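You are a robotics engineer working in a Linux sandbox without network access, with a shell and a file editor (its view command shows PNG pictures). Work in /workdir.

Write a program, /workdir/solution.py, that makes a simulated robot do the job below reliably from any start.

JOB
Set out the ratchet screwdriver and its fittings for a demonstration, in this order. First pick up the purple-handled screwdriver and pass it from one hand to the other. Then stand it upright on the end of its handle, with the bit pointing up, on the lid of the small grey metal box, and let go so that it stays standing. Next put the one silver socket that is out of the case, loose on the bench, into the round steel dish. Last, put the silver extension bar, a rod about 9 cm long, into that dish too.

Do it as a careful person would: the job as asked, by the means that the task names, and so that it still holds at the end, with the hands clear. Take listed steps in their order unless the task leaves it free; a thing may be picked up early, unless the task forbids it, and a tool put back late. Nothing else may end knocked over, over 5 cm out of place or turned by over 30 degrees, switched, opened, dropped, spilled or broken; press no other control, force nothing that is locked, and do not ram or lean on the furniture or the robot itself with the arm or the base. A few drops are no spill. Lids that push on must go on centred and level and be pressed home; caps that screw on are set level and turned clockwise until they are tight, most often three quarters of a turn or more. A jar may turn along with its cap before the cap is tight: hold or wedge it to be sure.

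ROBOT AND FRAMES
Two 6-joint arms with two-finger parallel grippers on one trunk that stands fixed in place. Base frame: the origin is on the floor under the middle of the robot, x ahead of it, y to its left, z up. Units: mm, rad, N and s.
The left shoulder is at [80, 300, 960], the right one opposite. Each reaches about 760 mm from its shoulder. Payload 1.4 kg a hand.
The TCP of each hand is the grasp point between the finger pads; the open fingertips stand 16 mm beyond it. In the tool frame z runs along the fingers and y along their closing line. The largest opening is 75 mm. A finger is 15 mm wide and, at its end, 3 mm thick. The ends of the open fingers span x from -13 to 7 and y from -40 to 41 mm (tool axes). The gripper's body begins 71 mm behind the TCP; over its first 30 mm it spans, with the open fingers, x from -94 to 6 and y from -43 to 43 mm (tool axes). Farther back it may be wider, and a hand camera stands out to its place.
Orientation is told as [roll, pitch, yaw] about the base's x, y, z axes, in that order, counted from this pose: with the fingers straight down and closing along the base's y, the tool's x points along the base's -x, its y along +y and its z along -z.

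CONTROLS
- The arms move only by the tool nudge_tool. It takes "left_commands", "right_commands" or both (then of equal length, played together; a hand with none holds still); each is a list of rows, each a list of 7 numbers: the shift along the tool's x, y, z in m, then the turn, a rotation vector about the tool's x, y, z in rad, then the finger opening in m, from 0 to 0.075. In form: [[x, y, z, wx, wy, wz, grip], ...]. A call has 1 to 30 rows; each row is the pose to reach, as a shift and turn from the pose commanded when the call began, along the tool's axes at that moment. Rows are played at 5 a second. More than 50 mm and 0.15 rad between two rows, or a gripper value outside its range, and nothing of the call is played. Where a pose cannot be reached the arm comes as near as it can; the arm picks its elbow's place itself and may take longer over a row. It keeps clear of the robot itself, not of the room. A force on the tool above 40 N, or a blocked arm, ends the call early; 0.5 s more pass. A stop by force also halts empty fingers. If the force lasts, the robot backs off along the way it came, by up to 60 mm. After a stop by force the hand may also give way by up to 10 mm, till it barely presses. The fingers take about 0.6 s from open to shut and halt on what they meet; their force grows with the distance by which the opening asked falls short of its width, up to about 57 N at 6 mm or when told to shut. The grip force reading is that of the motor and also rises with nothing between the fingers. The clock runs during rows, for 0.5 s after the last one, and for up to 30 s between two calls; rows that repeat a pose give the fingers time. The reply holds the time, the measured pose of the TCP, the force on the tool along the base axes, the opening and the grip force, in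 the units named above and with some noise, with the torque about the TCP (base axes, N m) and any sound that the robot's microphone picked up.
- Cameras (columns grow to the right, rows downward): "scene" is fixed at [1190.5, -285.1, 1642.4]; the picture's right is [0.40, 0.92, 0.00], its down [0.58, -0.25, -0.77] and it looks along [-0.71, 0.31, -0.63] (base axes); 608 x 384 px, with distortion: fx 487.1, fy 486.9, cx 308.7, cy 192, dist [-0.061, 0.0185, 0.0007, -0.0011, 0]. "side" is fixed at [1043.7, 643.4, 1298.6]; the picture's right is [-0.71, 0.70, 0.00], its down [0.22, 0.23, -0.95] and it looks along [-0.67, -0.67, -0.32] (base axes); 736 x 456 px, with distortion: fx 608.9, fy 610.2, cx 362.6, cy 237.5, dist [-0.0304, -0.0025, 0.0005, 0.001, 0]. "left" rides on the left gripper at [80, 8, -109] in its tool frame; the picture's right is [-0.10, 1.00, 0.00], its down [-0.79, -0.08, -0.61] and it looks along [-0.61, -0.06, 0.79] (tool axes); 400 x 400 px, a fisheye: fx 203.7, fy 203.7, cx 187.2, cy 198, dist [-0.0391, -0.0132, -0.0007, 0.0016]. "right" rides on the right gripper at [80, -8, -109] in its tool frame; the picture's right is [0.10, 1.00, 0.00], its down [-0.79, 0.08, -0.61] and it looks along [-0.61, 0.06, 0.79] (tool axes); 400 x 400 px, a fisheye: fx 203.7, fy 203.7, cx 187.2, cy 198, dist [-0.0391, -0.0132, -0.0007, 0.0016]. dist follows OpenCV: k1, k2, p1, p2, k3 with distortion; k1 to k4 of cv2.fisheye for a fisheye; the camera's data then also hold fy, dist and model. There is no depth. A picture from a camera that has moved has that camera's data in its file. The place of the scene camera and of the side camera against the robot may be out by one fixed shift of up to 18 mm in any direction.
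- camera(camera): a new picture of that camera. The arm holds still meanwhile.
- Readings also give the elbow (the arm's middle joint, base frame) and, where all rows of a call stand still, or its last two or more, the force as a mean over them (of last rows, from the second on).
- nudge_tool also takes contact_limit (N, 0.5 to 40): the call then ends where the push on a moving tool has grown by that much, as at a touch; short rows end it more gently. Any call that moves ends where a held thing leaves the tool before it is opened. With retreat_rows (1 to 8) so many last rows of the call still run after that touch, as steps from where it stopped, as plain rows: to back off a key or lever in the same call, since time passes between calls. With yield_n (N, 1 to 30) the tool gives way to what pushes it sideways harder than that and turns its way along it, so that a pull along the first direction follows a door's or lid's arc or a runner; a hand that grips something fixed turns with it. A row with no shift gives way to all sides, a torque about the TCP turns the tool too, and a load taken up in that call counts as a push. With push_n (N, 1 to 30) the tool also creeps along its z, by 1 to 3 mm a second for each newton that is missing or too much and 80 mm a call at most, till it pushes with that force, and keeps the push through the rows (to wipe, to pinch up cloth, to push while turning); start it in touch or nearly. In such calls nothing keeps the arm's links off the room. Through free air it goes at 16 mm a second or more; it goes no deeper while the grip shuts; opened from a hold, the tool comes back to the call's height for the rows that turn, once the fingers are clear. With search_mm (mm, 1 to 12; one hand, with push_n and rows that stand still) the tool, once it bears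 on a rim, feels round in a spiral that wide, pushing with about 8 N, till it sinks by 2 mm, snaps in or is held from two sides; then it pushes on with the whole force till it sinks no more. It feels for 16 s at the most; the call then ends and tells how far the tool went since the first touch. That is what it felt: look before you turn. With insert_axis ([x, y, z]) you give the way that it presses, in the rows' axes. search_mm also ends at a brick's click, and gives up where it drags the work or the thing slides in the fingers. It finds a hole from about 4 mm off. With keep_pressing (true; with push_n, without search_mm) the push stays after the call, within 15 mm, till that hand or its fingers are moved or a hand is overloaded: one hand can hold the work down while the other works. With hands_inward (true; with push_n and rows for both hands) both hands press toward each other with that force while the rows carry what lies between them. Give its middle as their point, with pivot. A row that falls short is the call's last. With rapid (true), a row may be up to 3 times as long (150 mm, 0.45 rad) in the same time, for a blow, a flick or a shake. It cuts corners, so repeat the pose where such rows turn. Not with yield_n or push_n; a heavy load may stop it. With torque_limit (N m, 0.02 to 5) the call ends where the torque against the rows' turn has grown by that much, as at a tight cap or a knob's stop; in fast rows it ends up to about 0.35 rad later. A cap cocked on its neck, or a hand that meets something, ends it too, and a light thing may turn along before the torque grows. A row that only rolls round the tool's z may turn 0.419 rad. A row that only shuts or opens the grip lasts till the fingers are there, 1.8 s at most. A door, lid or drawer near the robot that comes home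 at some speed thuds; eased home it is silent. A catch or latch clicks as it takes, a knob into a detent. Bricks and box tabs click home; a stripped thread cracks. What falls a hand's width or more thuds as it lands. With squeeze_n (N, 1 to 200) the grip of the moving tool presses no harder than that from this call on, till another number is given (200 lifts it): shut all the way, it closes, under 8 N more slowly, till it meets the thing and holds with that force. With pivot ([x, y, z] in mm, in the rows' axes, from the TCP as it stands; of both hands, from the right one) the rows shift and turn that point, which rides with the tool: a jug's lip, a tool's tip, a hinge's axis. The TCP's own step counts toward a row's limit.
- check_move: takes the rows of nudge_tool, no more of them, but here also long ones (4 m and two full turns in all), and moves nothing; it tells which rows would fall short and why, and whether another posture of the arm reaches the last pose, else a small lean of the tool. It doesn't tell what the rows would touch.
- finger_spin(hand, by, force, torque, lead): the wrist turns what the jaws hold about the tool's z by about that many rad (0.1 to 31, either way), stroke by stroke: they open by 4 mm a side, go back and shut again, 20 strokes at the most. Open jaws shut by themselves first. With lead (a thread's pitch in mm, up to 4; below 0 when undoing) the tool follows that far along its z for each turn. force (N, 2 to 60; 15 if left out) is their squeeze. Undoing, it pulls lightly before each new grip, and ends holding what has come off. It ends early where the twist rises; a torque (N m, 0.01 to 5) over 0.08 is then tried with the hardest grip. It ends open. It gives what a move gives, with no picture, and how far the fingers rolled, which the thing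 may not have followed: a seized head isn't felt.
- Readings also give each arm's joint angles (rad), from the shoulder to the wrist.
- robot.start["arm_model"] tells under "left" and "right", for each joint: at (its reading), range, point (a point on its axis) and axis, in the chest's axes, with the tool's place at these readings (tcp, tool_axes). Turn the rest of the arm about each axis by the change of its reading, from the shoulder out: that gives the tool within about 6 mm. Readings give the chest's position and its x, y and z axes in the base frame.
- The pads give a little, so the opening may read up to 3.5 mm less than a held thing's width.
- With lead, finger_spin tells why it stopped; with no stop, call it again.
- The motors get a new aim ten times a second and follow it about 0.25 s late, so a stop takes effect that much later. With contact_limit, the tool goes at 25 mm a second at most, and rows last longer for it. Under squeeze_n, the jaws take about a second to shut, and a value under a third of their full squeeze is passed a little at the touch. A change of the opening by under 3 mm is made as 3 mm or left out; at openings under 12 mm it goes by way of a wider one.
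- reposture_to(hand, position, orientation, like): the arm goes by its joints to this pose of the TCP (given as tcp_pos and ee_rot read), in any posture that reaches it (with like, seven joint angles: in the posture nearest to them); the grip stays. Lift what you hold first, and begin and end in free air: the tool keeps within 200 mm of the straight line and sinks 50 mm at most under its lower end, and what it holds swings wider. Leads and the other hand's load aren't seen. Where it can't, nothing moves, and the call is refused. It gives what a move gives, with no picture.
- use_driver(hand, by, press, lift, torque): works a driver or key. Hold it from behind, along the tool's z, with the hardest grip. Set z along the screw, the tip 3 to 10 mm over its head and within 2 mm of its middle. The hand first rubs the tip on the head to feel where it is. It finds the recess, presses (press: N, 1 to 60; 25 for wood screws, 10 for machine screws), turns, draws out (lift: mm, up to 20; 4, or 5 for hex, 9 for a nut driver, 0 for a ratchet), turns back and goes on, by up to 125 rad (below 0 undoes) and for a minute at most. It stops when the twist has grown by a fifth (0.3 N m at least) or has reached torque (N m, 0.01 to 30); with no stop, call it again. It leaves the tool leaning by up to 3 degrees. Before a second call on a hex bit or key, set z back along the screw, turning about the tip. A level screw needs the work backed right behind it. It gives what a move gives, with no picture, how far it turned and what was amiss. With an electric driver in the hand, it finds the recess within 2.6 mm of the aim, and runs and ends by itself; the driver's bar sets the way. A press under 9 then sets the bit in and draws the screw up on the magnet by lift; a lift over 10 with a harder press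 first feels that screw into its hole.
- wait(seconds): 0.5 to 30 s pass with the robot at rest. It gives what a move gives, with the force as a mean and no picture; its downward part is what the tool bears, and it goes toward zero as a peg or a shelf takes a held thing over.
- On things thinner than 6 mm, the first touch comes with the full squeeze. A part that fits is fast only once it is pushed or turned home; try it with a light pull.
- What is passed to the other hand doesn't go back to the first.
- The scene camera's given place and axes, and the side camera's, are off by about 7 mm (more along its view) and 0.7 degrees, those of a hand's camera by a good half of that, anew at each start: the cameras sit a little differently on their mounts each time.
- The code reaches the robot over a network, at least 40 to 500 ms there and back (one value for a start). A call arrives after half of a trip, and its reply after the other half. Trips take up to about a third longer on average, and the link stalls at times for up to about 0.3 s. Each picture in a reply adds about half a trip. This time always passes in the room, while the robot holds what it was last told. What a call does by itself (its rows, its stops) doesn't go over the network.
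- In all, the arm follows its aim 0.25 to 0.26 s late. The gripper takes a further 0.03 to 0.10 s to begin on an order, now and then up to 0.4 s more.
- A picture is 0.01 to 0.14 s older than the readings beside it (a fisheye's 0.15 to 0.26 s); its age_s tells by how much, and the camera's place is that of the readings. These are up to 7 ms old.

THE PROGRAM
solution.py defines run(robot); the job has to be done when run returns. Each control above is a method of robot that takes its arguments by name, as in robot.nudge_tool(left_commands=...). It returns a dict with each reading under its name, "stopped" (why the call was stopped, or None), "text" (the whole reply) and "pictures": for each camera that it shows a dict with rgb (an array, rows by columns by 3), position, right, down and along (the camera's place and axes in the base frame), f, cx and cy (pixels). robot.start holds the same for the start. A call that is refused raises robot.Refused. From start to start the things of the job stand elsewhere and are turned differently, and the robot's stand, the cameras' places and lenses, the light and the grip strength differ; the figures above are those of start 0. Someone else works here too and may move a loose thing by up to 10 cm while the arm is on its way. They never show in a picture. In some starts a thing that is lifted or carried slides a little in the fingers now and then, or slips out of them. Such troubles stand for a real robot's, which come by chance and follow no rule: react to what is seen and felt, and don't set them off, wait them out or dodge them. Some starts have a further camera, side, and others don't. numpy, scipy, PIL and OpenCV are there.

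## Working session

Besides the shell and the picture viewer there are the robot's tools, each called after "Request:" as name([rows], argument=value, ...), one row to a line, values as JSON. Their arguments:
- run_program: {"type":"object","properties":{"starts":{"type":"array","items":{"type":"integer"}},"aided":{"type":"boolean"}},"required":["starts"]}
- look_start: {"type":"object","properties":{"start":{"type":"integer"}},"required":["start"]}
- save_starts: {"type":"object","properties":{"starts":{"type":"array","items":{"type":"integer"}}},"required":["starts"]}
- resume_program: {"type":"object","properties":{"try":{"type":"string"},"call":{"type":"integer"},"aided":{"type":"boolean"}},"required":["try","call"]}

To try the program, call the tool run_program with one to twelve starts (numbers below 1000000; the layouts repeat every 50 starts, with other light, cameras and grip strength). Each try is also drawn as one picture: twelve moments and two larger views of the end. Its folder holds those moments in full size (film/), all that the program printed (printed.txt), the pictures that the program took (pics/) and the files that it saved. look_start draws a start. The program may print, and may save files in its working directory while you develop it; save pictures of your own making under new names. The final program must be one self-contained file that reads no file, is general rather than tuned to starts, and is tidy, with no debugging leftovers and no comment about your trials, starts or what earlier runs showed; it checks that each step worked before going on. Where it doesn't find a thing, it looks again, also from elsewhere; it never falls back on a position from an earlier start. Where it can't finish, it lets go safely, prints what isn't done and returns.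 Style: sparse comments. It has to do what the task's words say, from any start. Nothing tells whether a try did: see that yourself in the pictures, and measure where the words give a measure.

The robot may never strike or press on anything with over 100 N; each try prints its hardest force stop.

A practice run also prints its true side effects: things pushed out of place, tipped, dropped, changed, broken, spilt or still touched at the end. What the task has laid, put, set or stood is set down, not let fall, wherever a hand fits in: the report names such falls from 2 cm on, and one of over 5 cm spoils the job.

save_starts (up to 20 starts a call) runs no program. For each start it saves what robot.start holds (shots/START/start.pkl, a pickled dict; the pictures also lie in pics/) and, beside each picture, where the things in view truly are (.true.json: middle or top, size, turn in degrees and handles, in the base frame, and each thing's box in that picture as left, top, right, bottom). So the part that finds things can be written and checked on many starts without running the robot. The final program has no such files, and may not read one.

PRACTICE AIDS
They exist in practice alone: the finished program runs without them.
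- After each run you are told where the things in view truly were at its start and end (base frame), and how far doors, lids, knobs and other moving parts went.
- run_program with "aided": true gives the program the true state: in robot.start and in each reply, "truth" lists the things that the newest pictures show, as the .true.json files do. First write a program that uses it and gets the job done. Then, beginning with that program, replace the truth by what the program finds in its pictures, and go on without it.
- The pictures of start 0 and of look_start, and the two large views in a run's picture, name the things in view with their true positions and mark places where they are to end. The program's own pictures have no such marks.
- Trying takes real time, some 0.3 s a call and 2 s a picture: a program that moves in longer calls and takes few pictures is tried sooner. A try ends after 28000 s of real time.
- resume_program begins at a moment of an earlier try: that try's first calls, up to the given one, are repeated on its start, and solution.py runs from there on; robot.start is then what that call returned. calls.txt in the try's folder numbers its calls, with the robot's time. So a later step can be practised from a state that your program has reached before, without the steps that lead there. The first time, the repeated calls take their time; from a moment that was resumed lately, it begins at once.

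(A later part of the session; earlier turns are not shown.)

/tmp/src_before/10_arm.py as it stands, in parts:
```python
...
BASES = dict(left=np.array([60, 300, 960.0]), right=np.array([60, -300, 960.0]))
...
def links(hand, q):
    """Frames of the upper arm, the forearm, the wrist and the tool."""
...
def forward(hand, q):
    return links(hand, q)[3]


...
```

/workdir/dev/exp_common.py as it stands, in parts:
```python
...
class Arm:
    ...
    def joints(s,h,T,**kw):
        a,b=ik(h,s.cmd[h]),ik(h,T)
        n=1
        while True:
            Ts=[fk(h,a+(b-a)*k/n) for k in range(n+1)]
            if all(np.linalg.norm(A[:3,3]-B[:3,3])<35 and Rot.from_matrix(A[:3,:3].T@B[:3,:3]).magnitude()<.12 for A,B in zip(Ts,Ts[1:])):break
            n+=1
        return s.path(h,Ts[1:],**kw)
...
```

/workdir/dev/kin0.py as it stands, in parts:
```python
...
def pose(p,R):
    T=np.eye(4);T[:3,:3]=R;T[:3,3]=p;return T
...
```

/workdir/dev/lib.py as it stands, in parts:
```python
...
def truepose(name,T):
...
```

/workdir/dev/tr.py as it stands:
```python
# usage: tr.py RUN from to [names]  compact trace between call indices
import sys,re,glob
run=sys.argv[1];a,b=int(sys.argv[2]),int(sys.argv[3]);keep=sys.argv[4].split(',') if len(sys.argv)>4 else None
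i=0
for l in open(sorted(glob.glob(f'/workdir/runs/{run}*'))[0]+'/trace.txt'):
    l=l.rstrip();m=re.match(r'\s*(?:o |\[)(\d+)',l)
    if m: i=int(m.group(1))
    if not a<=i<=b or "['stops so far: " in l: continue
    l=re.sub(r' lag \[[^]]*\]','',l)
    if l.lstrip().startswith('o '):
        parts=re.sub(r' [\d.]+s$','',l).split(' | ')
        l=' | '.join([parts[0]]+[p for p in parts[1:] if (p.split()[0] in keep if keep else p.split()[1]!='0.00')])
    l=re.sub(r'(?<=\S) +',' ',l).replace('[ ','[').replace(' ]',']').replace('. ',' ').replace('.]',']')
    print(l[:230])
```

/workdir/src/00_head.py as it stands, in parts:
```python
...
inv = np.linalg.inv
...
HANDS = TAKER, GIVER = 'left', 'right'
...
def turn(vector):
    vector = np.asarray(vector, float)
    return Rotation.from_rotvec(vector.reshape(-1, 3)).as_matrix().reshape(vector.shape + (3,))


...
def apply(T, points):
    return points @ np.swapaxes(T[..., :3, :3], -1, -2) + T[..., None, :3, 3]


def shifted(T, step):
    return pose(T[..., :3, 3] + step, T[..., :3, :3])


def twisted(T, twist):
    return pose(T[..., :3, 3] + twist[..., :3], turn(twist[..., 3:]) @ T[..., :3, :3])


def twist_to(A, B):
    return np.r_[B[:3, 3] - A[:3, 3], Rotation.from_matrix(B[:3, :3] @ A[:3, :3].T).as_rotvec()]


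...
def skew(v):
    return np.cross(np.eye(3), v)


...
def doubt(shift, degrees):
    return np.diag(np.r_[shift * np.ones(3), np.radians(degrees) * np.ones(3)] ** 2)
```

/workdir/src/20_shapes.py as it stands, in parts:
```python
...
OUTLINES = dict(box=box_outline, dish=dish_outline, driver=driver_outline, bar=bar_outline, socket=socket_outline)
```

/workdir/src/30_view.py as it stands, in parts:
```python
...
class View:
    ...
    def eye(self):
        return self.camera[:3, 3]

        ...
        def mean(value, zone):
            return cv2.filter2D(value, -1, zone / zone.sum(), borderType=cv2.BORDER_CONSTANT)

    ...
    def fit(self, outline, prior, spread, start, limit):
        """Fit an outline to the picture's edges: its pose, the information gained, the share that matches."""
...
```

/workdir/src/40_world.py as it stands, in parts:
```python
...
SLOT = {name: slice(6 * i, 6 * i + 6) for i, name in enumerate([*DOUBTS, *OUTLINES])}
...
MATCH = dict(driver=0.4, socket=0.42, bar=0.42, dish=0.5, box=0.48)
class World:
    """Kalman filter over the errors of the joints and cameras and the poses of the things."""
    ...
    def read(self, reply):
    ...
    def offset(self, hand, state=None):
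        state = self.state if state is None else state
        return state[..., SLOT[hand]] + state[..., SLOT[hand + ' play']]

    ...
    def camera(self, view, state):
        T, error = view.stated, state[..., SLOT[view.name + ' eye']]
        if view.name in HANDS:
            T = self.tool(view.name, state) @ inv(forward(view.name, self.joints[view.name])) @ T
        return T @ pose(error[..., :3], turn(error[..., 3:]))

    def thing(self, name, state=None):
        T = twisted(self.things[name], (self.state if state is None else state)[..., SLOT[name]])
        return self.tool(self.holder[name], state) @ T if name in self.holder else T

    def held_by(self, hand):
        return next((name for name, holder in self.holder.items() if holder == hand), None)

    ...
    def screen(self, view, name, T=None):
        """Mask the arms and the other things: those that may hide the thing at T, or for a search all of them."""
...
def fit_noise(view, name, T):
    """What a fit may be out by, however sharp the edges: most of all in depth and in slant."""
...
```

```bash
cd /workdir; export OMP_NUM_THREADS=1; cat > dev/state.py <<'E'
# usage: state.py RUN hand [from to] -> joint offsets and their sd after each look
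exec(open('dev/lib.py').read())
import pickle
log,worlds=pickle.load(open(sorted(glob.glob(f'/workdir/runs/{sys.argv[1]}*'))[0]+'/log.pkl','rb'));h=sys.argv[2]
a,b=map(int,sys.argv[3:5]) if len(sys.argv)>3 else (0,999)
np.set_printoptions(precision=1,suppress=True,linewidth=200)
for i,c,v in worlds:
    if c==h and a<=i<=b:
        w=World();vars(w).update(v);sd=np.sqrt(np.diag(w.spread))
        print(i,'q',np.degrees(w.joints[h]).round(),'off',np.degrees(w.offset(h)),'sd',np.degrees(sd[SLOT[h]]),'eye',w.state[SLOT[h+' eye']][:3],np.degrees(w.state[SLOT[h+' eye']][3:]))
E
python3 dev/state.py 016_start25 left 0 115; python3 dev/state.py 016_start25 right 0 70;  python3 dev/tr.py 016_start25 0 8 | grep -v "slide\|travel" | cut -c1-200; python3 - <<'E'
import pickle
d=pickle.load(open('shots/0/start.pkl','rb'));print([j['range'] for j in d['arm_model']['left']['joints']] if 'joints' in d['arm_model']['left'] else d['arm_model']['left'])
E
```

```text
0 q [  0.   7. 117.  56.   0.  -0.] off [ 0. -0. -0. -0. -0.  0.] sd [0.7 1.  1.  2.2 1.6 2.6] eye [-4.1 -1.3 -1.2] [ 0.  -0.1 -0.1]
7 q [ 13. -15.  95.  70.  17.  28.] off [ 0.4 -1.2 -1.5 -0.1 -0.7  1.6] sd [0.6 0.8 0.8 1.  0.6 0.8] eye [-4.4 -0.7 -1.4] [ 0.1 -0.1 -0.1]
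32 q [-26.  47.  52.  38.  47. -34.] off [ 0.4 -1.5 -0.4  1.1 -0.5  2.7] sd [0.5 0.7 0.8 0.9 0.6 0.7] eye [-4.8 -1.  -1.4] [-0.  -0.1 -0.1]
41 q [ 13.  27.  86.  48.  57. -22.] off [-0.  -2.6  1.6  0.2 -1.1  3.5] sd [0.4 0.6 0.8 0.8 0.5 0.6] eye [-4.8 -1.3 -1.5] [-0.1 -0.1 -0.1]
44 q [  8.  32.  84.  37.  57. -31.] off [-0.4 -2.7  1.8  0.  -1.1  3.4] sd [0.4 0.6 0.8 0.7 0.4 0.6] eye [-5.  -1.4 -1.4] [-0.1 -0.1 -0.1]
47 q [  4.  35.  85.  29.  55. -37.] off [-0.7 -2.6  1.9 -0.3 -1.1  3.2] sd [0.4 0.6 0.8 0.7 0.4 0.6] eye [-5.  -1.4 -1.4] [-0.1 -0.1 -0.1]
56 q [  4.  35.  83.  32.  55. -37.] off [-0.8 -2.6  1.9 -0.4 -1.   3.2] sd [0.4 0.6 0.8 0.7 0.4 0.5] eye [-4.9 -1.4 -1.4] [-0.2 -0.1 -0.1]
62 q [-39.  11. 120. -35. -10.  -4.] off [-1.7 -2.6  1.6 -1.9 -0.5  1.3] sd [0.4 0.6 0.8 0.7 0.5 0.4] eye [-4.9 -1.3 -1.6] [-0.1 -0.1 -0.1]
89 q [-39.   1. 128. -35. -12.  -2.] off [-2.3 -2.9  1.9 -2.2 -1.   1.2] sd [0.3 0.4 0.6 0.6 0.5 0.4] eye [-4.9 -1.  -1.4] [-0.1 -0.1 -0.1]
113 q [ 15. -12.  94.  72.  18.  27.] off [-1.3 -2.8  1.5 -2.3 -0.9  0.9] sd [0.4 0.5 0.6 0.6 0.4 0.4] eye [-4.9 -0.9 -1.6] [-0.1 -0.1 -0.1]
0 q [-47.  26.  93.  61.   0. -47.] off [-0. -0. -0. -0. -0.  0.] sd [0.7 1.  1.  2.2 1.6 2.6] eye [-3.   0.7 -1.1] [ 0.1 -0.1 -0.2]
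8 q [-14. -15.  94.  74. -18. -29.] off [ 0.4  1.4 -0.6  3.5  0.7 -0. ] sd [0.6 0.7 0.7 0.8 0.5 0.8] eye [-2.8  1.4 -1.1] [ 0.4 -0.1 -0.2]
13 q [-33.  13.  91.  45. -17. -28.] off [ 0.4  0.5 -0.7  4.5  0.5  0.2] sd [0.5 0.6 0.7 0.7 0.4 0.6] eye [-3.   1.6 -1.2] [ 0.4 -0.1 -0.2]
17 q [-33.  16.  96.  37. -16. -29.] off [-0.   0.5 -0.8  4.9  0.4  0.3] sd [0.5 0.6 0.7 0.6 0.4 0.6] eye [-3.1  1.7 -1.2] [ 0.5 -0.  -0.2]
19 q [-32.  17.  99.  33. -16. -29.] off [-0.1  0.5 -0.7  4.9  0.4  0.3] sd [0.5 0.6 0.7 0.6 0.4 0.6] eye [-3.2  1.7 -1.3] [ 0.5 -0.  -0.2]
26 q [-33.  13.  91.  44. -16. -29.] off [ 0.1  0.7 -0.6  5.   0.4  0.2] sd [0.5 0.6 0.7 0.6 0.4 0.6] eye [-3.2  1.7 -1.3] [ 0.5 -0.  -0.2]
30 q [  5.  10. 127. -32. -44.  41.] off [-0.9  0.9 -0.5  5.5  0.2 -1.4] sd [0.4 0.5 0.6 0.6 0.4 0.5] eye [-3.   1.8 -1.3] [ 0.5 -0.1 -0.2]
39 q [ 37.  52.  57.   9. -39.  46.] off [-1.1  0.8 -0.4  5.8  0.3 -1.2] sd [0.4 0.5 0.7 0.6 0.4 0.5] eye [-3.   1.8 -1.3] [ 0.5 -0.1 -0.2]
64 q [ 38. -24. 125.   6.   3.   2.] off [-1.8  1.8 -0.9  5.1 -0.1 -1.5] sd [0.5 0.6 0.6 0.6 0.5 0.4] eye [-2.9  2.  -1. ] [ 0.6 -0.1 -0.2]
70 q [ 10.  23.  63.  64. -61. -63.] off [-1.8  1.7 -1.3  5.2 -0.3 -1.4] sd [0.4 0.5 0.7 0.6 0.5 0.5] eye [-2.7  2.1 -1.1] [ 0.5 -0.1 -0.2]
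o 0 scene | box 0.64 [-0.5 14.8 -0] | dish 0.82 [1 12.1 0] | driver 0.61 [-5.5 14.6 -0.1] | bar 0.65 [-1.3 12.6 -0.2]
o 0 right
o 0 left
o 0 side | box 0.60 [-1.9 12.7 -0] | dish 0.81 [-1.7 11.1 0.1] | driver 0.70 [-4.9 13.5 -0.1] | bar 0.58 [-3.2 12.1 -0.3]
[0 t0] begin
 [2 t9] take_stock
  o 5 scene | box 0.64 [-2 12.7 -0] | dish 0.83 [-1.8 10.9 0.1] | driver 0.62 [-4.7 14.1 -0] | bar 0.62 [-3.1 12 -0.3]
  o 6 side | box 0.61 [-1.8 12.7 -0.1] | dish 0.82 [-1.7 10.9 0.2] | driver 0.70 [-4.4 14.2 -0] | bar 0.59 [-3.2 12.2 -0.4]
  o 7 left | box 0.77 [4.2 -1.3 -0.1] | dish 0.81 [3.7 -1.7 0.1] | driver 0.67 [4 0.7 0.1] | bar 0.73 [3.6 -0.7 -0.3] | socket 0.87 [6.2 -10.1 -0.1]
  o 8 right | box 0.72 [-3.2 -4 -0.2] | dish 0.77 [-2.9 -5.1 0.2] | driver 0.68 [-4.9 -3.5 -0] | bar 0.84 [-3.9 -4.5 -0.3] | socket 0.74 [-5.8 -4.3 -0.1]
[8 t16] set_driver
 * plan_spots (0, 0) (-26, -10) (-26, 10) (26, -10) (26, 10)
 [8 t16] find driver
{'at': [-0.00506, 0.13736, 0.0, 2.06228, 0.93742, 1.56172, -0.00611], 'range': [[-2.58309, 3.01942], [-1.53589, 2.05949], [0.0, 0.0], [0.03491, 3.05433], [-1.53589, 1.53589], [0.03491, 3.10669], [-2.05949, 2.05949]], 'point': [[60.0, 300.0, -40.9], [80.0, 300.1, 0.0], [80.0, 300.1, 0.0], [116.1, 300.3, 261.5], [349.6, 301.5, 165.9], [389.4, 301.7, 92.1], [350.0, 301.2, 56.6]], 'axis': [[0.0, 0.0, -1.0], [-0.0051, 1.0, 0.0], [0.0, 0.0, 0.0], [-0.0051, 1.0, 0.0], [-0.0051, 1.0, 0.0], [1.0, 0.0051, 0.0045], [-0.0046, 0.0091, 0.9999]], 'slides': [False, False, False, False, False, False, False], 'tcp': [306.6, 300.0, -74.6], 'tool_axes': [[-1.0, 0.0009, -0.0046], [0.001, 1.0, -0.0091], [0.0046, -0.0091, -0.9999]]}
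```

```bash
cd /workdir; cat dev/camerr.py; sed -n 1,60p dev/errs2.py
```

```text
# true camera pose from true things (joint fit) vs the EKF's
exec(open('dev/lib.py').read())
import pickle
def joint_fit(view,w,TT,start):
    C=start.copy()
    for lim in(14,6,4):
        H=np.diag([1/20**2]*3+[1/.05**2]*3);g=H@twist_to(C,start);ms={}
        for n,T in TT.items():
            view.cover([(c,r+2) for h in HANDS for c,r in arm_balls(h,w.angles(h),w.opening[h]) if h==view.name or np.linalg.norm(c-C[:3,3],axis=1).min()<np.linalg.norm(T[:3,3]-C[:3,3])]);view.camera=C
            U,I,m=view.fit(OUTLINES[n],T,doubt(lim*.6,lim*.15),T,lim)
            ms[n]=round(m,2)
            if m<MATCH[n]: continue
            J=-np.eye(6);J[:3,3:]=skew(T[:3,3]-C[:3,3])
            t=np.linalg.solve(I+inv(doubt(lim*.6,lim*.15))*1e-3,(I+inv(doubt(lim*.6,lim*.15)))@twist_to(T,U)) if 0 else twist_to(T,U)
            I=inv(inv(I+1e-6*np.eye(6))+doubt(.4,.3))
            H+=J.T@I@J;g+=J.T@I@t
        C=twisted(C,np.linalg.solve(H,g))
    return C,np.sqrt(np.diag(inv(H))),ms
if __name__=='__main__':
    run=sys.argv[1]
    log,worlds=pickle.load(open(sorted(glob.glob(f'/workdir/runs/{run}*'))[0]+'/log.pkl','rb'))
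    static={t['name']:t for t in log[0][2]['truth']}
    for i,c,v in worlds:
        if len(sys.argv)>2 and str(i) not in sys.argv[2].split(','): continue
        w=World();vars(w).update(v);view=View(c,log[i][2]['pictures'][c]);view.camera=C0=w.camera(view,w.state)
        T={t['name']:t for t in log[i][2]['truth']}
        TT={n:truepose(n,T) for n in OUTLINES if truepose(n,T) is not None}
        if not TT: continue
        C,sd,ms=joint_fit(view,w,TT,C0);e=twist_to(C,C0)
        print(i,c,'est-true',e[:3],np.degrees(e[3:]),'sd',sd[:3].round(1),np.degrees(sd[3:]).round(1),ms)
exec(open('dev/errs.py').read().split("if __name__")[0])
for k,L in G.items():
    LG=pickle.load(open(f'runs/{k[0]}/log.pkl','rb'));h=k[1]
    Q=[]
    for tag,r,c in LG:
        if 'time' in r:
            T=pose(r[h+'_tcp_pos'],Rotation.from_euler('xyz',r[h+'_ee_rot']).as_matrix()@R0);Q.append(reach.ik(h,T[:3,3],T[:3,:3]))
    Q=np.array(Q);d=np.zeros(6);DD=[d]
    for a,b in zip(Q,Q[1:]): d=np.clip(d+(b-a)/.01,-1,1);DD.append(d)
    dirs=[DD[np.argmin(np.abs(Q-l[1]).sum(1))] for l in L]
    Ms=np.array([(np.linalg.inv(l[0])@l[2])[:3,3] for l in L])
    def res(x,use):
        out=[]
        for (T,q,S,Tc,info,B,F),d in zip(L,dirs):
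            Tt,P,A=chain(h,q)
            tq=np.array([np.cross(Tt[:3,3]-60*Tt[:3,2]-44*Tt[:3,0]-p,-Z)@a for p,a in zip(P,A)])/np.array([1,400,400,150,100,44])
            cam=chain(h,q+x[:6]+use[0]*x[12:18]*d+use[1]*x[18:24]*tq)[0]@np.linalg.inv(Tt)@S@pose(x[6:9],turn(x[9:12]))
            e=twist_to(F,S@np.linalg.inv(cam)@B)
            out.append(np.linalg.cholesky(np.linalg.inv(np.linalg.inv(info)+np.diag(np.r_[[.5]*3,[.002]*3]**2))).T@e)
        return np.r_[np.concatenate(out),x[:6]/.04,x[6:9]/4,x[9:12]/.008,x[12:]/.01]
    print(k,'mount sd',Ms.std(0))
    for use in((0,0),(1,0),(1,1)):
        s=least_squares(res,np.zeros(24),loss='soft_l1',args=(use,))
        print('  ',use,'cost/n %.1f'%(2*s.cost/len(L)),'dq',np.degrees(s.x[:6]),'b',np.degrees(s.x[12:18]) if use[0] else '','c',np.degrees(s.x[18:]) if use[1] else '',s.x[6:9].round(1))
```

```bash
cd /workdir; export OMP_NUM_THREADS=1; cat > dev/sysid_data.py <<'E'
# true hand-camera poses (from true things) with information, for each aided run -> /tmp/sysid_RUN.pkl
exec(open('dev/lib.py').read())
import pickle
def joint_fit(view,w,TT,start):
    C=start.copy();C0=view.camera.copy()
    for lim in(12,6,4,4):
        H=np.diag([1/30**2]*3+[1/.1**2]*3);g=H@twist_to(C,start);ms={}
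        for n,T in TT.items():
            w.screen(view,n,w.thing(n));view.camera=C
            U,I,m=view.fit(OUTLINES[n],T,doubt(lim*.6,lim*.2),T,lim)
            if m<MATCH[n]+.08: continue
            ms[n]=m;J=-np.eye(6);J[:3,3:]=skew(T[:3,3]-C[:3,3])
            t=np.linalg.solve(I+1e-3*inv(doubt(lim*.6,lim*.2)),(I+inv(doubt(lim*.6,lim*.2)))@twist_to(T,U))
            I=inv(inv(I+1e-6*np.eye(6))+fit_noise(view,n,T));H+=J.T@I@J;g+=J.T@I@t
        C=twisted(C,np.linalg.solve(H,g))
    return C,H,ms
for d in sys.argv[1:]:
    log,worlds=pickle.load(open(d+'/log.pkl','rb'));out=[];W=World();Q={h:[] for h in HANDS};known={}
    at={i:(c,v) for i,c,v in worlds if c in HANDS}
    for i,(n,kw,r) in enumerate(log):
        if isinstance(r,str): continue
        if 'time' in r:
            W.read(r)
            for h in HANDS: Q[h].append(W.joints[h])
        if i and i in at:
            c,v=at[i];w=World();vars(w).update(v);view=View(c,r['pictures'][c]);view.camera=C0=w.camera(view,w.state)
            T={t['name']:t for t in r['truth']}
            TT={n:truepose(n,T) for n in OUTLINES if n in w.things and n not in w.holder and truepose(n,T) is not None}
            TT={n:U for n,U in TT.items() if np.linalg.norm(U[:3,3]-w.thing(n)[:3,3])<35 and (n in('box','dish','driver') or U[2,3]<916)}
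            if not TT: continue
            start=shifted(C0,np.median([U[:3,3]-w.thing(n)[:3,3] for n,U in TT.items()],0))
            C,H,ms=joint_fit(view,w,TT,start)
            if len(ms)>1: out.append(dict(i=i,h=c,C=C,H=H,ms=ms,stated=view.stated,Q=np.array(Q[c]),held=w.held_by(c),eye=w.state[SLOT[c+' eye']],F=None))
    pickle.dump(out,open('/tmp/sysid_'+d.split('/')[-1]+'.pkl','wb'));print(d,len(out),flush=True)
E
(python3 dev/sysid_data.py runs/012* runs/013_start[3568] > /tmp/a.txt 2>&1 & python3 dev/sysid_data.py runs/016* runs/013_start9 > /tmp/b.txt 2>&1; wait); cat /tmp/a.txt /tmp/b.txt
```

```text
runs/012_start15 32
runs/012_start2 27
runs/012_start3 41
runs/013_start3 31
runs/013_start5 26
runs/013_start6 34
runs/013_start8 30
runs/016_start12 25
runs/016_start14 26
runs/016_start18 26
runs/016_start25 30
runs/016_start3 29
runs/016_start7 33
runs/013_start9 36
```

```bash
cd /workdir; export OMP_NUM_THREADS=1; cat > dev/sysid.py <<'E'
exec(open('dev/lib.py').read())
import pickle
from scipy.optimize import least_squares
def torques(h,q):
    """gravity moment arms (mm) of masses at mid-forearm and at the gripper, about each joint"""
    out=[]
    def z(q):
        u,f,w,t=links(h,q)
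        return np.stack([apply(u,np.array([[0,0,150.]]))[...,0,2],apply(f,np.array([[0,0,150.]]))[...,0,2],apply(t,np.array([[-30,0,-110.]]))[...,0,2]],-1)
    return -(z(q+1e-4*np.eye(6))-z(q))/1e-4
G=[]
for f in sorted(glob.glob('/tmp/sysid_0*.pkl')):
    L=pickle.load(open(f,'rb'))
    for h in HANDS:
        l=[x for x in L if x['h']==h]
        if len(l)<7: continue
        for x in l:
            x['q']=x['Q'][-1];d=np.zeros(6)
            for a,b in zip(x['Q'],x['Q'][1:]): d=np.clip(d+(b-a)/.01,-1,1)
            x['d']=d;x['tq']=torques(h,x['q'])@[.4,.5,1.]/np.array([1,700,500,200,100,30])
            x['M']=inv(forward(h,x['q']))@x['stated']
            x['L']=np.linalg.cholesky(inv(inv(x['H'])+doubt(.7,.15))).T
        G.append((f[11:-4],h,l))
def resid(h,l,x,use):
    q=np.array([a['q'] for a in l]);d=np.array([a['d'] for a in l]);tq=np.array([a['tq'] for a in l])
    dq=x[:6]+use[0]*x[12:18]*d+use[1]*x[18:24]*tq+use[2]*x[24:30]*np.tanh(tq*8)+use[3]*x[30:36]*(q-q.mean(0))
    cam=forward(h,q+dq)@np.array([a['M'] for a in l])@pose(x[6:9],turn(x[9:12]))
    return np.array([twist_to(c,a['C']) for c,a in zip(cam,l)])
def res(x,h,l,use):
    e=resid(h,l,x,use)
    return np.r_[np.concatenate([a['L']@v for a,v in zip(l,e)]),x[:6]/.04,x[6:9]/4,x[9:12]/.008,x[12:]/.02]
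if __name__=='__main__':
    uses=[(0,0,0,0),(1,0,0,0),(0,1,0,0),(1,1,0,0),(1,1,1,0),(1,1,1,1)];tot=[];P=[]
    for run,h,l in G:
        S=[least_squares(res,np.zeros(36),loss='soft_l1',args=(h,l,u),x_scale=np.r_[[.01]*6,[3]*3,[.01]*27],max_nfev=25) for u in uses]
        tot.append([2*s.cost/len(l) for s in S]);P.append([s.x for s in S]);x=np.degrees(S[3].x)
        print(run[:11],h[0],len(l),np.round(tot[-1],1),'dq',x[:6].round(1),'b',x[12:18].round(1),'c',x[18:24].round(1),flush=True)
    print(np.mean(tot,0));pickle.dump(P,open('/tmp/P.pkl','wb'));P=np.array(P)
    for k in range(len(uses)): print(uses[k],'\n mean',np.degrees(P[:,k][:,np.r_[:6,12:36]]).mean(0).round(1),'\n sd  ',np.degrees(P[:,k][:,np.r_[:6,12:36]]).std(0).round(1),P[:,k,6:9].mean(0),P[:,k,6:9].std(0))
E
python3 dev/sysid.py
```

```text
012_start15 l 17 [4.1 3.1 3.6 2.7 2.7 2.3] dq [ 0.7 -0.2 -0.7  0.1  2.  -1.5] b [-0.2 -0.  -0.1 -0.1  0.1 -0.1] c [ 0.   0.5  0.6  1.2 -0.1  1.2]
012_start15 r 15 [3.  2.8 2.8 2.6 2.5 2.2] dq [-0.1 -0.2  0.2  0.3  0.8 -1. ] b [-0.1 -0.1 -0.  -0.1 -0.1 -0.1] c [ 0.   0.6 -0.   0.1  0.8 -0.3]
012_start2 l 13 [7.  6.5 4.7 4.5 4.3 3.8] dq [-0.5 -2.2  0.9 -1.2 -1.  -1.4] b [ 0.  -0.   0.   0.  -0.1  0. ] c [-0.   1.6 -0.5  0.1  1.1 -0.2]
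012_start2 r 14 [3.6 3.3 3.2 3.  2.8 2.5] dq [ 0.8 -1.3  0.5 -0.9  1.8  2.4] b [-0.  -0.   0.  -0.1  0.1 -0.2] c [-0.   1.   0.  -0.5  0.4 -0.1]
012_start3 l 22 [5.5 5.2 5.1 4.8 4.8 4.7] dq [ 1.  -0.2 -0.5  1.1  2.7 -0.5] b [-0.1 -0.   0.  -0.  -0.2  0. ] c [-0.   0.4  0.8 -0.2  1.3  0.5]
012_start3 r 19 [4.8 4.4 4.7 4.2 4.1 3.8] dq [ 0.2  0.9 -0.9  1.3  0.  -1.7] b [-0.1 -0.  -0.1 -0.2  0.  -0.1] c [-0.  -0.2 -0.1  0.3  1.   0.6]
013_start3 l 14 [5.5 4.9 5.2 4.7 4.6 4.4] dq [ 1.2  0.1 -0.8  0.6  2.5 -0.7] b [ 0.1  0.1 -0.1 -0.   0.1 -0.3] c [-0.   0.2  1.3  0.3  0.5  0.2]
013_start3 r 17 [5.  4.6 4.7 4.5 4.4 4.1] dq [ 0.   0.6 -1.   1.2 -0.1 -1.8] b [-0.1 -0.  -0.  -0.1 -0.1 -0.1] c [0.  0.1 0.1 0.5 0.2 0.6]
013_start5 l 12 [5.4 4.6 4.8 4.3 4.2 3.9] dq [-0.  -0.2 -0.9  0.2 -0.3 -1.3] b [-0.1  0.   0.  -0.   0.1 -0.3] c [-0.   0.7  0.7 -0.2  0.6 -0.2]
013_start5 r 14 [11.3 10.6 10.   9.4  9.2  4.6] dq [ 1.1 -4.3  2.2 -3.2  0.2  2.9] b [-0.  -0.   0.1 -0.  -0.3 -0.2] c [-0.   2.   0.8  0.2 -0.4  1.8]
013_start6 l 16 [9.3 7.6 8.6 6.9 6.8 6.3] dq [ 0.5  2.4 -2.9  3.1  0.1  0.2] b [-0.3 -0.   0.1  0.   0.2 -0.4] c [-0.  -0.8  0.9  0.9  0.6 -1. ]
013_start6 r 18 [8.7 8.  7.8 7.4 7.3 5.1] dq [-0.9  2.2 -1.2  1.7 -1.8 -2.3] b [-0.2 -0.  -0.1 -0.   0.  -0.1] c [ 0.  -0.6  0.6  2.2  0.1 -1. ]
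013_start8 l 14 [7.5 7.  6.5 5.8 5.7 5. ] dq [ 0.1 -1.9  0.4 -1.9  1.  -1.6] b [-0.  -0.  -0.  -0.2  0.3 -0.2] c [-0.   1.6 -0.  -0.7  0.7 -0.1]
013_start8 r 16 [5.9 4.4 5.6 4.3 4.3 3.2] dq [-0.9  1.4 -0.4  1.4 -1.4 -0.1] b [-0.2 -0.1  0.  -0.  -0.   0. ] c [-0.  -0.1 -0.4  1.1  0.4 -0.2]
013_start9 l 18 [6.7 6.  6.4 5.7 5.7 5.3] dq [ 0.8  0.4 -0.8  1.5  1.8  1.7] b [-0.2 -0.  -0.  -0.  -0.  -0.1] c [ 0.  -0.2  0.9  0.5  0.9  0.1]
013_start9 r 18 [5.7 5.6 5.  5.  4.9 3.9] dq [ 1.1 -1.9  0.4 -0.4  1.1 -0.5] b [-0.   0.   0.  -0.1 -0.   0. ] c [-0.   1.   0.4 -1.9  0.   1.5]
016_start12 l 12 [8.2 7.6 5.4 5.2 5.1 4.1] dq [-0.3 -2.8  1.1 -1.5  0.3 -0. ] b [ 0.   0.1 -0.1  0.  -0.  -0.2] c [-0.   2.2  0.1 -0.5  0.1 -0.4]
016_start12 r 13 [4.  3.6 3.5 3.1 3.1 2.8] dq [-0.6  0.6 -0.6  2.   1.2 -1.9] b [-0.2 -0.1 -0.  -0.  -0.2 -0.3] c [ 0.   1.   0.   0.5  0.2 -0. ]
016_start14 l 10 [4.3 3.3 3.2 2.8 2.8 2.3] dq [-1.3 -1.5  0.2 -2.  -1.5  0.3] b [ 0.1  0.1 -0.2  0.   0.  -0.2] c [-0.   0.9  0.2  0.4  0.8 -0.1]
016_start14 r 16 [6.1 5.8 5.  4.9 4.8 3.7] dq [ 0.2 -2.3  1.4 -0.6  0.5  0.7] b [ 0.1  0.1  0.   0.  -0.   0.1] c [ 0.   1.6 -0.4 -1.1  0.8  0.1]
016_start18 l 11 [7.5 6.3 6.7 5.  4.7 3.6] dq [ 0.8 -1.4  0.5 -1.2  1.7 -0.2] b [ 0.3 -0.  -0.  -0.   0.3 -0.7] c [-0.   1.7 -0.1 -1.  -0.4 -2. ]
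016_start18 r 15 [9.2 7.8 8.5 7.6 7.6 5.8] dq [ 1.1 -0.8 -0.3 -0.2  1.6 -3.7] b [-0.   0.2 -0.2 -0.2  0.   0.3] c [ 0.  -0.1 -0.5 -1.3 -0.3 -0. ]
016_start25 l 11 [6.7 4.9 6.1 4.5 4.4 3.6] dq [-1.7 -0.8 -0.5 -1.6 -3.   0.4] b [ 0.4  0.  -0.5 -0.   0.  -0.1] c [ 0.   0.2 -0.1  1.1 -2.   0.9]
016_start25 r 19 [16.9 14.3 13.9 12.6 12.3  8.5] dq [-0.2  4.2 -3.7  4.1  0.5 -1. ] b [-0.2 -0.2 -0.3 -0.5  0.3 -0.3] c [-0.  -2.2  2.4  0.8  2.9  0.7]
016_start3 l 14 [5.8 5.5 5.5 5.3 5.2 5. ] dq [ 1.2  0.2 -0.6  0.8  2.9 -0.6] b [-0.   0.  -0.  -0.   0.  -0.3] c [-0.   0.2  0.4 -0.2  0.9 -0.3]
016_start3 r 15 [4.3 3.9 4.2 3.7 3.6 3.4] dq [ 0.3  0.6 -0.7  1.3 -0.2 -1.6] b [-0.2 -0.  -0.  -0.1  0.  -0.1] c [ 0.   0.  -0.2  0.2  1.5 -0.2]
016_start7 l 14 [7.  6.4 5.7 5.3 5.1 4.4] dq [ 0.3  2.8 -3.5  3.2 -1.3 -2.9] b [-0.1 -0.1 -0.   0.   0.  -0.1] c [-0.  -0.7  1.   1.9  0.5 -0.6]
016_start7 r 19 [14.2 13.3 13.2 12.5 12.3  8.2] dq [-2.6  2.1 -1.5  4.3 -1.  -6.1] b [-0.4 -0.1 -0.1 -0.  -0.2 -0.5] c [-0.   1.3 -0.6  2.8 -0.6 -0.9]
[6.9  6.12 6.06 5.44 5.33 4.31]
(0, 0, 0, 0) 
 mean [-0.   0.6 -0.5  0.6  0.5 -0.9  0.   0.   0.   0.   0.   0.   0.   0.   0.   0.   0.   0.   0.   0.   0.   0.   0.   0.   0.   0.   0.   0.   0.   0. ] 
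 sd   [1.  1.2 0.9 2.1 1.5 1.8 0.  0.  0.  0.  0.  0.  0.  0.  0.  0.  0.  0.  0.  0.  0.  0.  0.  0.  0.  0.  0.  0.  0.  0. ] [ 1.43  2.65 -4.63] [3.72 4.86 6.9 ]
(1, 0, 0, 0) 
 mean [ 0.1  0.6 -0.5  0.5  0.4 -0.9 -0.1 -0.  -0.1 -0.1 -0.  -0.1  0.   0.   0.   0.   0.   0.   0.   0.   0.   0.   0.   0.   0.   0.   0.   0.   0.   0. ] 
 sd   [0.9 1.2 0.8 1.9 1.5 1.7 0.2 0.1 0.1 0.1 0.1 0.2 0.  0.  0.  0.  0.  0.  0.  0.  0.  0.  0.  0.  0.  0.  0.  0.  0.  0. ] [ 1.13  2.61 -4.88] [3.28 4.99 6.8 ]
(0, 1, 0, 0) 
 mean [ 0.  -0.2 -0.4  0.5  0.4 -0.9 -0.   0.  -0.  -0.  -0.  -0.  -0.   0.5  0.3  0.2  0.5  0.3  0.   0.   0.   0.   0.   0.   0.   0.   0.   0.   0.   0. ] 
 sd   [1.  1.9 1.4 1.9 1.5 1.8 0.  0.  0.  0.  0.  0.  0.  1.  0.7 1.3 0.7 0.6 0.  0.  0.  0.  0.  0.  0.  0.  0.  0.  0.  0. ] [ 1.06  2.38 -3.59] [3.51 4.2  7.05]
(1, 1, 0, 0) 
 mean [ 0.1 -0.1 -0.5  0.5  0.4 -0.8 -0.1 -0.  -0.1 -0.1  0.  -0.2 -0.   0.5  0.3  0.3  0.4  0.   0.   0.   0.   0.   0.   0.   0.   0.   0.   0.   0.   0. ] 
 sd   [0.9 1.8 1.3 1.8 1.4 1.8 0.2 0.1 0.1 0.1 0.1 0.2 0.  1.  0.6 1.  0.8 0.8 0.  0.  0.  0.  0.  0.  0.  0.  0.  0.  0.  0. ] [ 0.98  2.28 -3.85] [3.29 4.16 6.94]
(1, 1, 1, 0) 
 mean [ 0.1 -0.2 -0.4  0.3  0.4 -0.8 -0.1 -0.  -0.1 -0.1  0.  -0.2 -0.   0.5  0.3  0.3  0.1 -0.1 -0.  -0.  -0.1  0.2  0.1 -0.   0.   0.   0.   0.   0.   0. ] 
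 sd   [0.9 1.6 1.1 1.5 1.4 1.8 0.2 0.1 0.1 0.1 0.2 0.2 0.  1.  0.7 0.9 1.2 0.4 0.  0.3 0.2 0.5 0.4 0.5 0.  0.  0.  0.  0.  0. ] [ 1.    2.17 -3.64] [3.49 4.13 6.86]
(1, 1, 1, 1) 
 mean [ 0.1 -0.1 -0.5  0.6  0.6 -0.8 -0.1 -0.  -0.  -0.1  0.  -0.1  0.   0.4  0.2  0.1  0.  -0.1 -0.  -0.  -0.1  0.2  0.2 -0.1  0.1  0.3  0.2 -0.2 -0.  -0.3] 
 sd   [0.7 1.3 1.2 1.6 1.4 1.5 0.1 0.1 0.1 0.1 0.1 0.2 0.  0.3 0.4 1.1 0.2 0.3 0.  0.3 0.2 0.6 0.3 0.9 0.8 0.9 0.5 0.3 0.4 0.7] [ 1.23  1.44 -3.37] [2.13 3.14 6.47]
```

```bash
cd /workdir; export OMP_NUM_THREADS=1; cat > dev/sysid2.py <<'E'
__name__='m';exec(open('dev/sysid.py').read())
# linear-Gaussian evidence for extra error terms
def build(h,l):
    q=np.array([a['q'] for a in l]);M=np.array([a['M'] for a in l])
    x0=least_squares(res,np.zeros(36),loss='soft_l1',args=(h,l,(0,0,0,0)),x_scale=np.r_[[.01]*6,[3]*3,[.01]*27],max_nfev=25).x
    E=pose(x0[6:9],turn(x0[9:12]));cam=forward(h,q+x0[:6])@M@E
    d=lambda c2:np.array([twist_to(a,b) for a,b in zip(cam,c2)])/1e-4
    Jq=np.stack([d(forward(h,q+x0[:6]+1e-4*e)@M@E) for e in np.eye(6)],-1)
    Jm=np.stack([d(cam@pose(1e-4*e[:3],turn(1e-4*e[3:]))) for e in np.eye(6)],-1)
    B=pose(BASES[h]);Jb=np.stack([d(B@pose(1e-4*e[:3],turn(1e-4*e[3:]))@inv(B)@cam) for e in np.eye(6)],-1)
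    fr=links(h,q);Jl=np.stack([np.c_[f[:,:3,2],np.zeros((len(q),3))] for f in fr[:3]],-1)
    y=np.array([twist_to(c,a['C']) for c,a in zip(cam,l)])+Jq@x0[:6]+Jm@x0[6:12]
    L=np.array([a['L'] for a in l]);dd=np.array([a['d'] for a in l]);tq=np.array([a['tq'] for a in l]);r=np.radians(1)
    T=dict(off=Jq*r*[.9,1.2,1,2.1,1.5,2],mt=Jm[...,:3]*4,mr=Jm[...,3:]*r*.35,base=Jb[...,:3]*4,tilt=Jb[...,3:5]*r*.5,link=Jl*2,
      scale=Jq*(q-[0,.4,1.5,.5,0,0])[:,None]*r*.7,sin1=np.concatenate([Jq*f(q)[:,None] for f in(np.sin,np.cos)],-1)*r*.7,
      sin2=np.concatenate([Jq*f(2*q)[:,None] for f in(np.sin,np.cos)],-1)*r*.4,sin4=np.concatenate([Jq*f(4*q)[:,None] for f in(np.sin,np.cos)],-1)*r*.25,
      grav=Jq*tq[:,None]*r*.7,back=Jq*dd[:,None]*r*.17)
    n=len(l);W=np.zeros((n,6,6*n))
    for k in range(n): W[k,:,6*k:6*k+6]=Jq[k]*r*.2
    T['white']=W
    cum=np.array([np.abs(np.diff(a['Q'],axis=0)).sum(0) for a in l]);step=np.sqrt(np.diff(cum,axis=0,prepend=0).clip(0));W=np.zeros((n,6,6*n))
    for k in range(n):
        for j in range(k+1): W[k,:,6*j:6*j+6]=Jq[k]*r*.4*step[j]
    T['walk']=W
    return (L@y[...,None]).ravel(),{k:(lambda A:A@A.T)((L@v).reshape(6*n,-1)) for k,v in T.items()}
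D=[build(h,l) for run,h,l in G];pickle.dump(D,open('/tmp/D.pkl','wb'))
def nll(s,per=False):
    t=[]
    for y,K in D:
        S=np.eye(len(y))*s.get('noise',1)**2+sum(K[k]*v**2 for k,v in s.items() if k in K);c=np.linalg.cholesky(S);z=np.linalg.solve(c,y);t.append(.5*z@z+np.log(np.diag(c)).sum())
    return t if per else sum(t)
from scipy.optimize import minimize
def fit(keys):
    r=minimize(lambda x:nll(dict(zip(keys,x))),np.ones(len(keys)),method='L-BFGS-B',options=dict(maxiter=25));return r.fun,dict(zip(keys,np.abs(r.x).round(2).tolist()))
base=['noise','off','mt','mr'];print(fit(base))
for k in('base','tilt','link','scale','sin1','sin2','sin4','grav','back','white','walk'): print(k,fit(base+[k]),flush=True)
print(fit(['noise',*D[0][1]]))
E
python3 dev/sysid2.py
```

```text
(np.float64(3002.124217961857), {'noise': 1.54, 'off': 1.02, 'mt': 1.55, 'mr': 1.27})
base (np.float64(2164.1759085630697), {'noise': 1.03, 'off': 0.88, 'mt': 1.12, 'mr': 1.16, 'base': 1.78})
tilt (np.float64(2892.740580419641), {'noise': 1.44, 'off': 1.05, 'mt': 1.53, 'mr': 1.16, 'tilt': 1.2})
link (np.float64(2837.0424977208154), {'noise': 1.4, 'off': 1.0, 'mt': 1.51, 'mr': 1.0, 'link': 1.92})
scale (np.float64(2630.6690586942054), {'noise': 1.22, 'off': 1.05, 'mt': 1.34, 'mr': 1.22, 'scale': 0.77})
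sin1 (np.float64(2603.072208473336), {'noise': 1.18, 'off': 1.05, 'mt': 1.37, 'mr': 1.19, 'sin1': 0.85})
sin2 (np.float64(2579.286864710648), {'noise': 1.16, 'off': 1.06, 'mt': 1.42, 'mr': 1.21, 'sin2': 0.79})
sin4 (np.float64(2626.5490060195425), {'noise': 1.19, 'off': 0.98, 'mt': 1.55, 'mr': 1.14, 'sin4': 0.84})
grav (np.float64(2856.596845279622), {'noise': 1.4, 'off': 1.1, 'mt': 1.49, 'mr': 1.15, 'grav': 1.42})
back (np.float64(2956.417039012454), {'noise': 1.47, 'off': 1.01, 'mt': 1.55, 'mr': 1.17, 'back': 0.54})
white (np.float64(2924.7289002484895), {'noise': 1.28, 'off': 1.01, 'mt': 1.58, 'mr': 1.05, 'white': 0.73})
walk (np.float64(2541.6954994499206), {'noise': 0.99, 'off': 0.87, 'mt': 1.58, 'mr': 1.02, 'walk': 0.77})
(np.float64(1950.7335058410777), {'noise': 0.87, 'off': 0.82, 'mt': 1.1, 'mr': 1.05, 'base': 1.74, 'tilt': 0.88, 'link': 0.56, 'scale': 0.0, 'sin1': 0.0, 'sin2': 0.0, 'sin4': 0.19, 'grav': 0.53, 'back': 0.21, 'white': 0.0, 'walk': 0.03})
```

```bash
cd /workdir; export OMP_NUM_THREADS=1; cat > /tmp/a.py <<'E'
src=open('dev/sysid2.py').read().split('D=[build')[0].replace("return (L@y[...,None]).ravel(),{k:(lambda A:A@A.T)((L@v).reshape(6*n,-1)) for k,v in T.items()}","return (L@y[...,None]).ravel(),{k:(L@v).reshape(6*n,-1) for k,v in T.items()}")
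exec(src)
np.set_printoptions(precision=1,suppress=True,linewidth=200)
s={'off':1,'mt':1.1,'mr':1.05,'base':2.5,'tilt':.9,'link':.6,'grav':.6,'back':.3};R=[]
for run,h,l in G:
    y,A=build(h,l);J=np.hstack([A[k]*v for k,v in s.items()]);C=inv(J.T@J/.8+np.eye(J.shape[1]));x=C@J.T@y/.8;sd=np.sqrt(np.diag(C));R.append(x)
    print(run[:11],h[0],'base',x[12:15]*10,'sd',sd[12:15]*10,'tilt',x[15:17]*.45,'off',x[:6]*[.9,1.2,1,2.1,1.5,2],'mt',x[6:9]*4.4,'link',x[17:20]*1.2,'grav',x[21:26]*.42)
R=np.array(R);print(R.mean(0).round(1));print(R.std(0).round(1))
E
python3 /tmp/a.py
```

```text
012_start15 l base [2.5 3.  3.7] sd [1.4 1.4 2.5] tilt [0.1 0. ] off [ 0.4  0.1  0.4 -0.1  2.1 -1.5] mt [-0.5 -0.3 -7.4] link [ 0.5 -0.6 -1.1] grav [ 0.2  0.1 -0.1  0.3  0.6]
012_start15 r base [0.5 1.5 2.4] sd [1.8 1.3 2.2] tilt [-0.2 -0.2] off [-0.   0.1  0.6  0.   0.9 -0.9] mt [ 1.1  3.8 -5.2] link [-0.1  0.6 -0.2] grav [ 0.2  0.1  0.2  0.4 -0.1]
012_start2 l base [-9.6 -0.1  2.5] sd [1.8 1.3 2.3] tilt [-0.   0.3] off [-0.2  0.4 -1.  -1.4 -1.1 -1.1] mt [1.4 2.1 2.3] link [ 0.3  0.4 -0.8] grav [ 0.1  0.  -0.   0.5 -0.1]
012_start2 r base [-6.5  2.8  6.9] sd [2.  1.8 3.6] tilt [-0.2 -0.4] off [ 0.   0.5  0.3 -1.6  1.5  2. ] mt [ 4.   0.2 -2.5] link [-0.7 -0.2 -0.3] grav [ 0.2 -0.   0.1  0.  -0. ]
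012_start3 l base [2.  6.9 0.2] sd [1.2 1.3 2.8] tilt [ 0.2 -0.4] off [ 0.5  0.4 -0.2  0.7  2.2 -1.1] mt [ 0.7  1.8 -2.7] link [ 0.2  0.7 -0.4] grav [0.3 0.1 0.2 0.6 0.3]
012_start3 r base [-0.4  4.1  2.1] sd [1.  1.1 1.9] tilt [-0.1 -0.7] off [-0.1  0.3  0.   0.8  0.  -1.7] mt [-2.1  2.4 -7.8] link [-1.1  1.3  0.7] grav [0.4 0.1 0.2 0.2 0.2]
013_start3 l base [ 4.   6.2 -0.3] sd [1.4 1.5 2.7] tilt [ 0.4 -0.7] off [ 0.3  0.7 -0.1  0.6  1.9 -1.5] mt [ 0.5  2.8 -5. ] link [ 0.4  0.1 -0.6] grav [ 0.2  0.1 -0.1  0.1  0.3]
013_start3 r base [-0.5  3.9  1.6] sd [1.1 1.1 2. ] tilt [-0.1 -0.6] off [-0.2  0.4 -0.1  0.7 -0.1 -1.8] mt [-1.8  1.9 -7.3] link [-0.7  1.1  0.2] grav [0.3 0.1 0.3 0.1 0.2]
013_start5 l base [0.1 4.3 4.7] sd [1.4 1.5 2.7] tilt [ 0.1 -0.3] off [-0.2  0.6  0.1 -0.3 -0.1 -1.4] mt [-2.   1.2 -2.8] link [-0.1  0.3 -0.3] grav [ 0.3  0.1 -0.1  0.3  0.1]
013_start5 r base [-21.5  -0.    4.9] sd [2.1 1.3 2.4] tilt [-0.7 -0.4] off [-0.6 -0.   0.  -3.7 -1.   2.2] mt [-1.   1.6 -0.7] link [-1.   0.5 -0.2] grav [ 0.4 -0.   0.1  0.1  0.1]
013_start6 l base [13.2  1.9 -0.9] sd [1.4 1.4 2.5] tilt [ 0.2 -0.6] off [-0.4  0.5 -0.3  3.2 -0.8 -0.6] mt [ 0.2  3.8 -7.3] link [-0.1  0.1 -1. ] grav [ 0.5  0.   0.1  0.3 -0.1]
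013_start6 r base [13.7 -2.1  1.5] sd [1.1 1.2 2. ] tilt [ 0.1 -0.4] off [-0.2  0.4  0.4  3.1 -1.7 -1.9] mt [ 3.1  5.5 -5.3] link [-1.1  0.9  0.3] grav [ 0.1  0.1  0.4  0.4 -0. ]
013_start8 l base [-12.2   5.    4.3] sd [2.  1.8 2.5] tilt [0.5 0.3] off [ 0.4  0.5 -1.  -2.1  1.4 -1.5] mt [-1.2 -0.9 -5.6] link [ 0.5 -0.2 -0.6] grav [ 0.2 -0.1  0.1  0.4  0. ]
013_start8 r base [ 6.4  2.3 -0. ] sd [1.2 1.3 2.2] tilt [-0.2 -0.1] off [-0.7 -0.1  0.1  2.4 -1.   0.3] mt [  1.8   0.5 -15.1] link [-0.7  0.5  0.1] grav [ 0.3  0.   0.2  0.1 -0.1]
013_start9 l base [5.5 1.3 3.1] sd [1.2 1.1 2.3] tilt [ 0.5 -0.5] off [ 0.4  1.2 -0.2  1.3  1.2  1.3] mt [-2.4 -0.6  3.2] link [ 0.3 -0.7 -0.7] grav [-0.   0.   0.   0.3  0.5]
013_start9 r base [-11.9   5.3   2.2] sd [1.2 1.2 2. ] tilt [-0.  -0.4] off [ 0.   0.3 -0.3 -1.6  0.8 -1.2] mt [ -0.3   1.1 -11.4] link [-0.8  0.4  0.9] grav [ 0.2 -0.  -0.1 -0.   0.3]
016_start12 l base [-7.7  2.8  1.7] sd [1.5 1.4 2.9] tilt [ 0.3 -0.2] off [-0.1 -0.2 -0.1 -1.8  1.   0.1] mt [ 1.1  0.9 -3.5] link [ 0.8 -0.5 -1. ] grav [ 0.6  0.  -0.1  0.2 -0.1]
016_start12 r base [8.9 1.5 2.8] sd [2.6 2.  3.7] tilt [-0.2 -0.6] off [ 0.   0.3  0.3  2.5  1.4 -1.3] mt [3.  3.8 6. ] link [-0.2  0.7  0.2] grav [0.4 0.  0.3 0.  0. ]
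016_start14 l base [-8.5 -0.6  2.6] sd [2.3 2.4 2.8] tilt [ 0.2 -0.3] off [-0.6  0.7 -0.5 -2.1 -0.8  0.6] mt [-0.4  3.7 -0.3] link [ 0.5  0.2 -0.2] grav [ 0.1 -0.2 -0.3  0.3  0.2]
016_start14 r base [-10.7   4.2   5.2] sd [1.6 1.3 2.2] tilt [-0.1 -0.2] off [-0.8  0.1  0.3 -1.8  0.3  0.2] mt [-1.4 -2.1 -1.9] link [-0.1  0.4  0.2] grav [ 0.6 -0.1  0.2  0.3 -0.2]
016_start18 l base [-9.3  5.1  7.5] sd [1.5 1.4 3. ] tilt [ 0.3 -0.4] off [ 0.7  1.1 -0.1 -2.1  2.3 -0.7] mt [ 3.7 -4.4 -6.9] link [ 0.6  0.7 -1.1] grav [-0.   0.1  0.   0.   0. ]
016_start18 r base [-12.5   8.5   5. ] sd [1.3 1.6 3.5] tilt [ 0.3 -0.7] off [ 0.1  0.4  0.1 -2.6  2.2 -4.4] mt [ 1.1 -4.9 -1.7] link [-0.9  1.  -0.2] grav [ 0.5  0.2  0.   0.1 -0. ]
016_start25 l base [-15.8  -0.7   6.2] sd [1.9 1.9 3.2] tilt [ 0.1 -0.1] off [-0.6  0.7 -0.5 -2.9 -1.6  0.7] mt [-1.9 -0.5 -5.4] link [ 0.6  0.5 -0.3] grav [-0.1 -0.1 -0.3  0.   0. ]
016_start25 r base [18.8  1.4 -1.2] sd [0.9 1.  1.9] tilt [-0.2 -0.7] off [-0.1  0.9  0.4  5.1  0.4 -0.9] mt [-2.6  4.5 -5.1] link [-0.6  1.8  0.6] grav [-0.3  0.1  0.2 -0.1  0.3]
016_start3 l base [ 3.1  4.8 -0.3] sd [1.4 1.3 2.7] tilt [ 0.4 -0.8] off [ 0.5  1.  -0.5  0.7  2.  -1.5] mt [ 1.   1.8 -7.7] link [1.2 0.4 0.5] grav [ 0.2 -0.1  0.   0.3  0.2]
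016_start3 r base [0.5 3.9 1.4] sd [1.3 1.2 2. ] tilt [ 0.  -0.6] off [-0.   0.5 -0.2  1.1  0.  -1.7] mt [-2.2  2.8 -8.5] link [-1.3  0.6  0.8] grav [ 0.3  0.   0.2  0.3 -0.2]
016_start7 l base [12.   0.1 -3.1] sd [1.6 1.2 2.3] tilt [ 0.2 -0.2] off [-0.   0.3 -0.8  3.6 -1.1 -3.4] mt [0.2 2.7 5.8] link [-0.7 -0.1 -1.1] grav [ 0.3 -0.1  0.4  0.4  0. ]
016_start7 r base [23.   7.2 -0.9] sd [1.5 1.2 2.3] tilt [-0.8 -0.9] off [-0.7  0.2  0.7  6.5  0.6 -4.9] mt [-2.2  5.9  5.9] link [-1.2  1.6  0.1] grav [ 0.3 -0.   0.4  0.2  0. ]
[-0.1  0.4 -0.1  0.1  0.3 -0.5  0.   0.3 -0.8 -0.3  0.1 -0.  -0.   0.3  0.2  0.1 -0.9 -0.2  0.4 -0.2 -0.   0.6  0.   0.2  0.5  0.2 -0.8 -0.2 -0.1 -0.1 -0.2 -0.1]
[0.4 0.3 0.4 1.2 0.8 0.8 0.4 0.6 1.1 0.9 0.5 0.4 1.1 0.3 0.3 0.7 0.7 0.6 0.5 0.5 0.  0.5 0.2 0.4 0.4 0.4 0.6 0.4 0.3 0.5 0.4 0.4]
```

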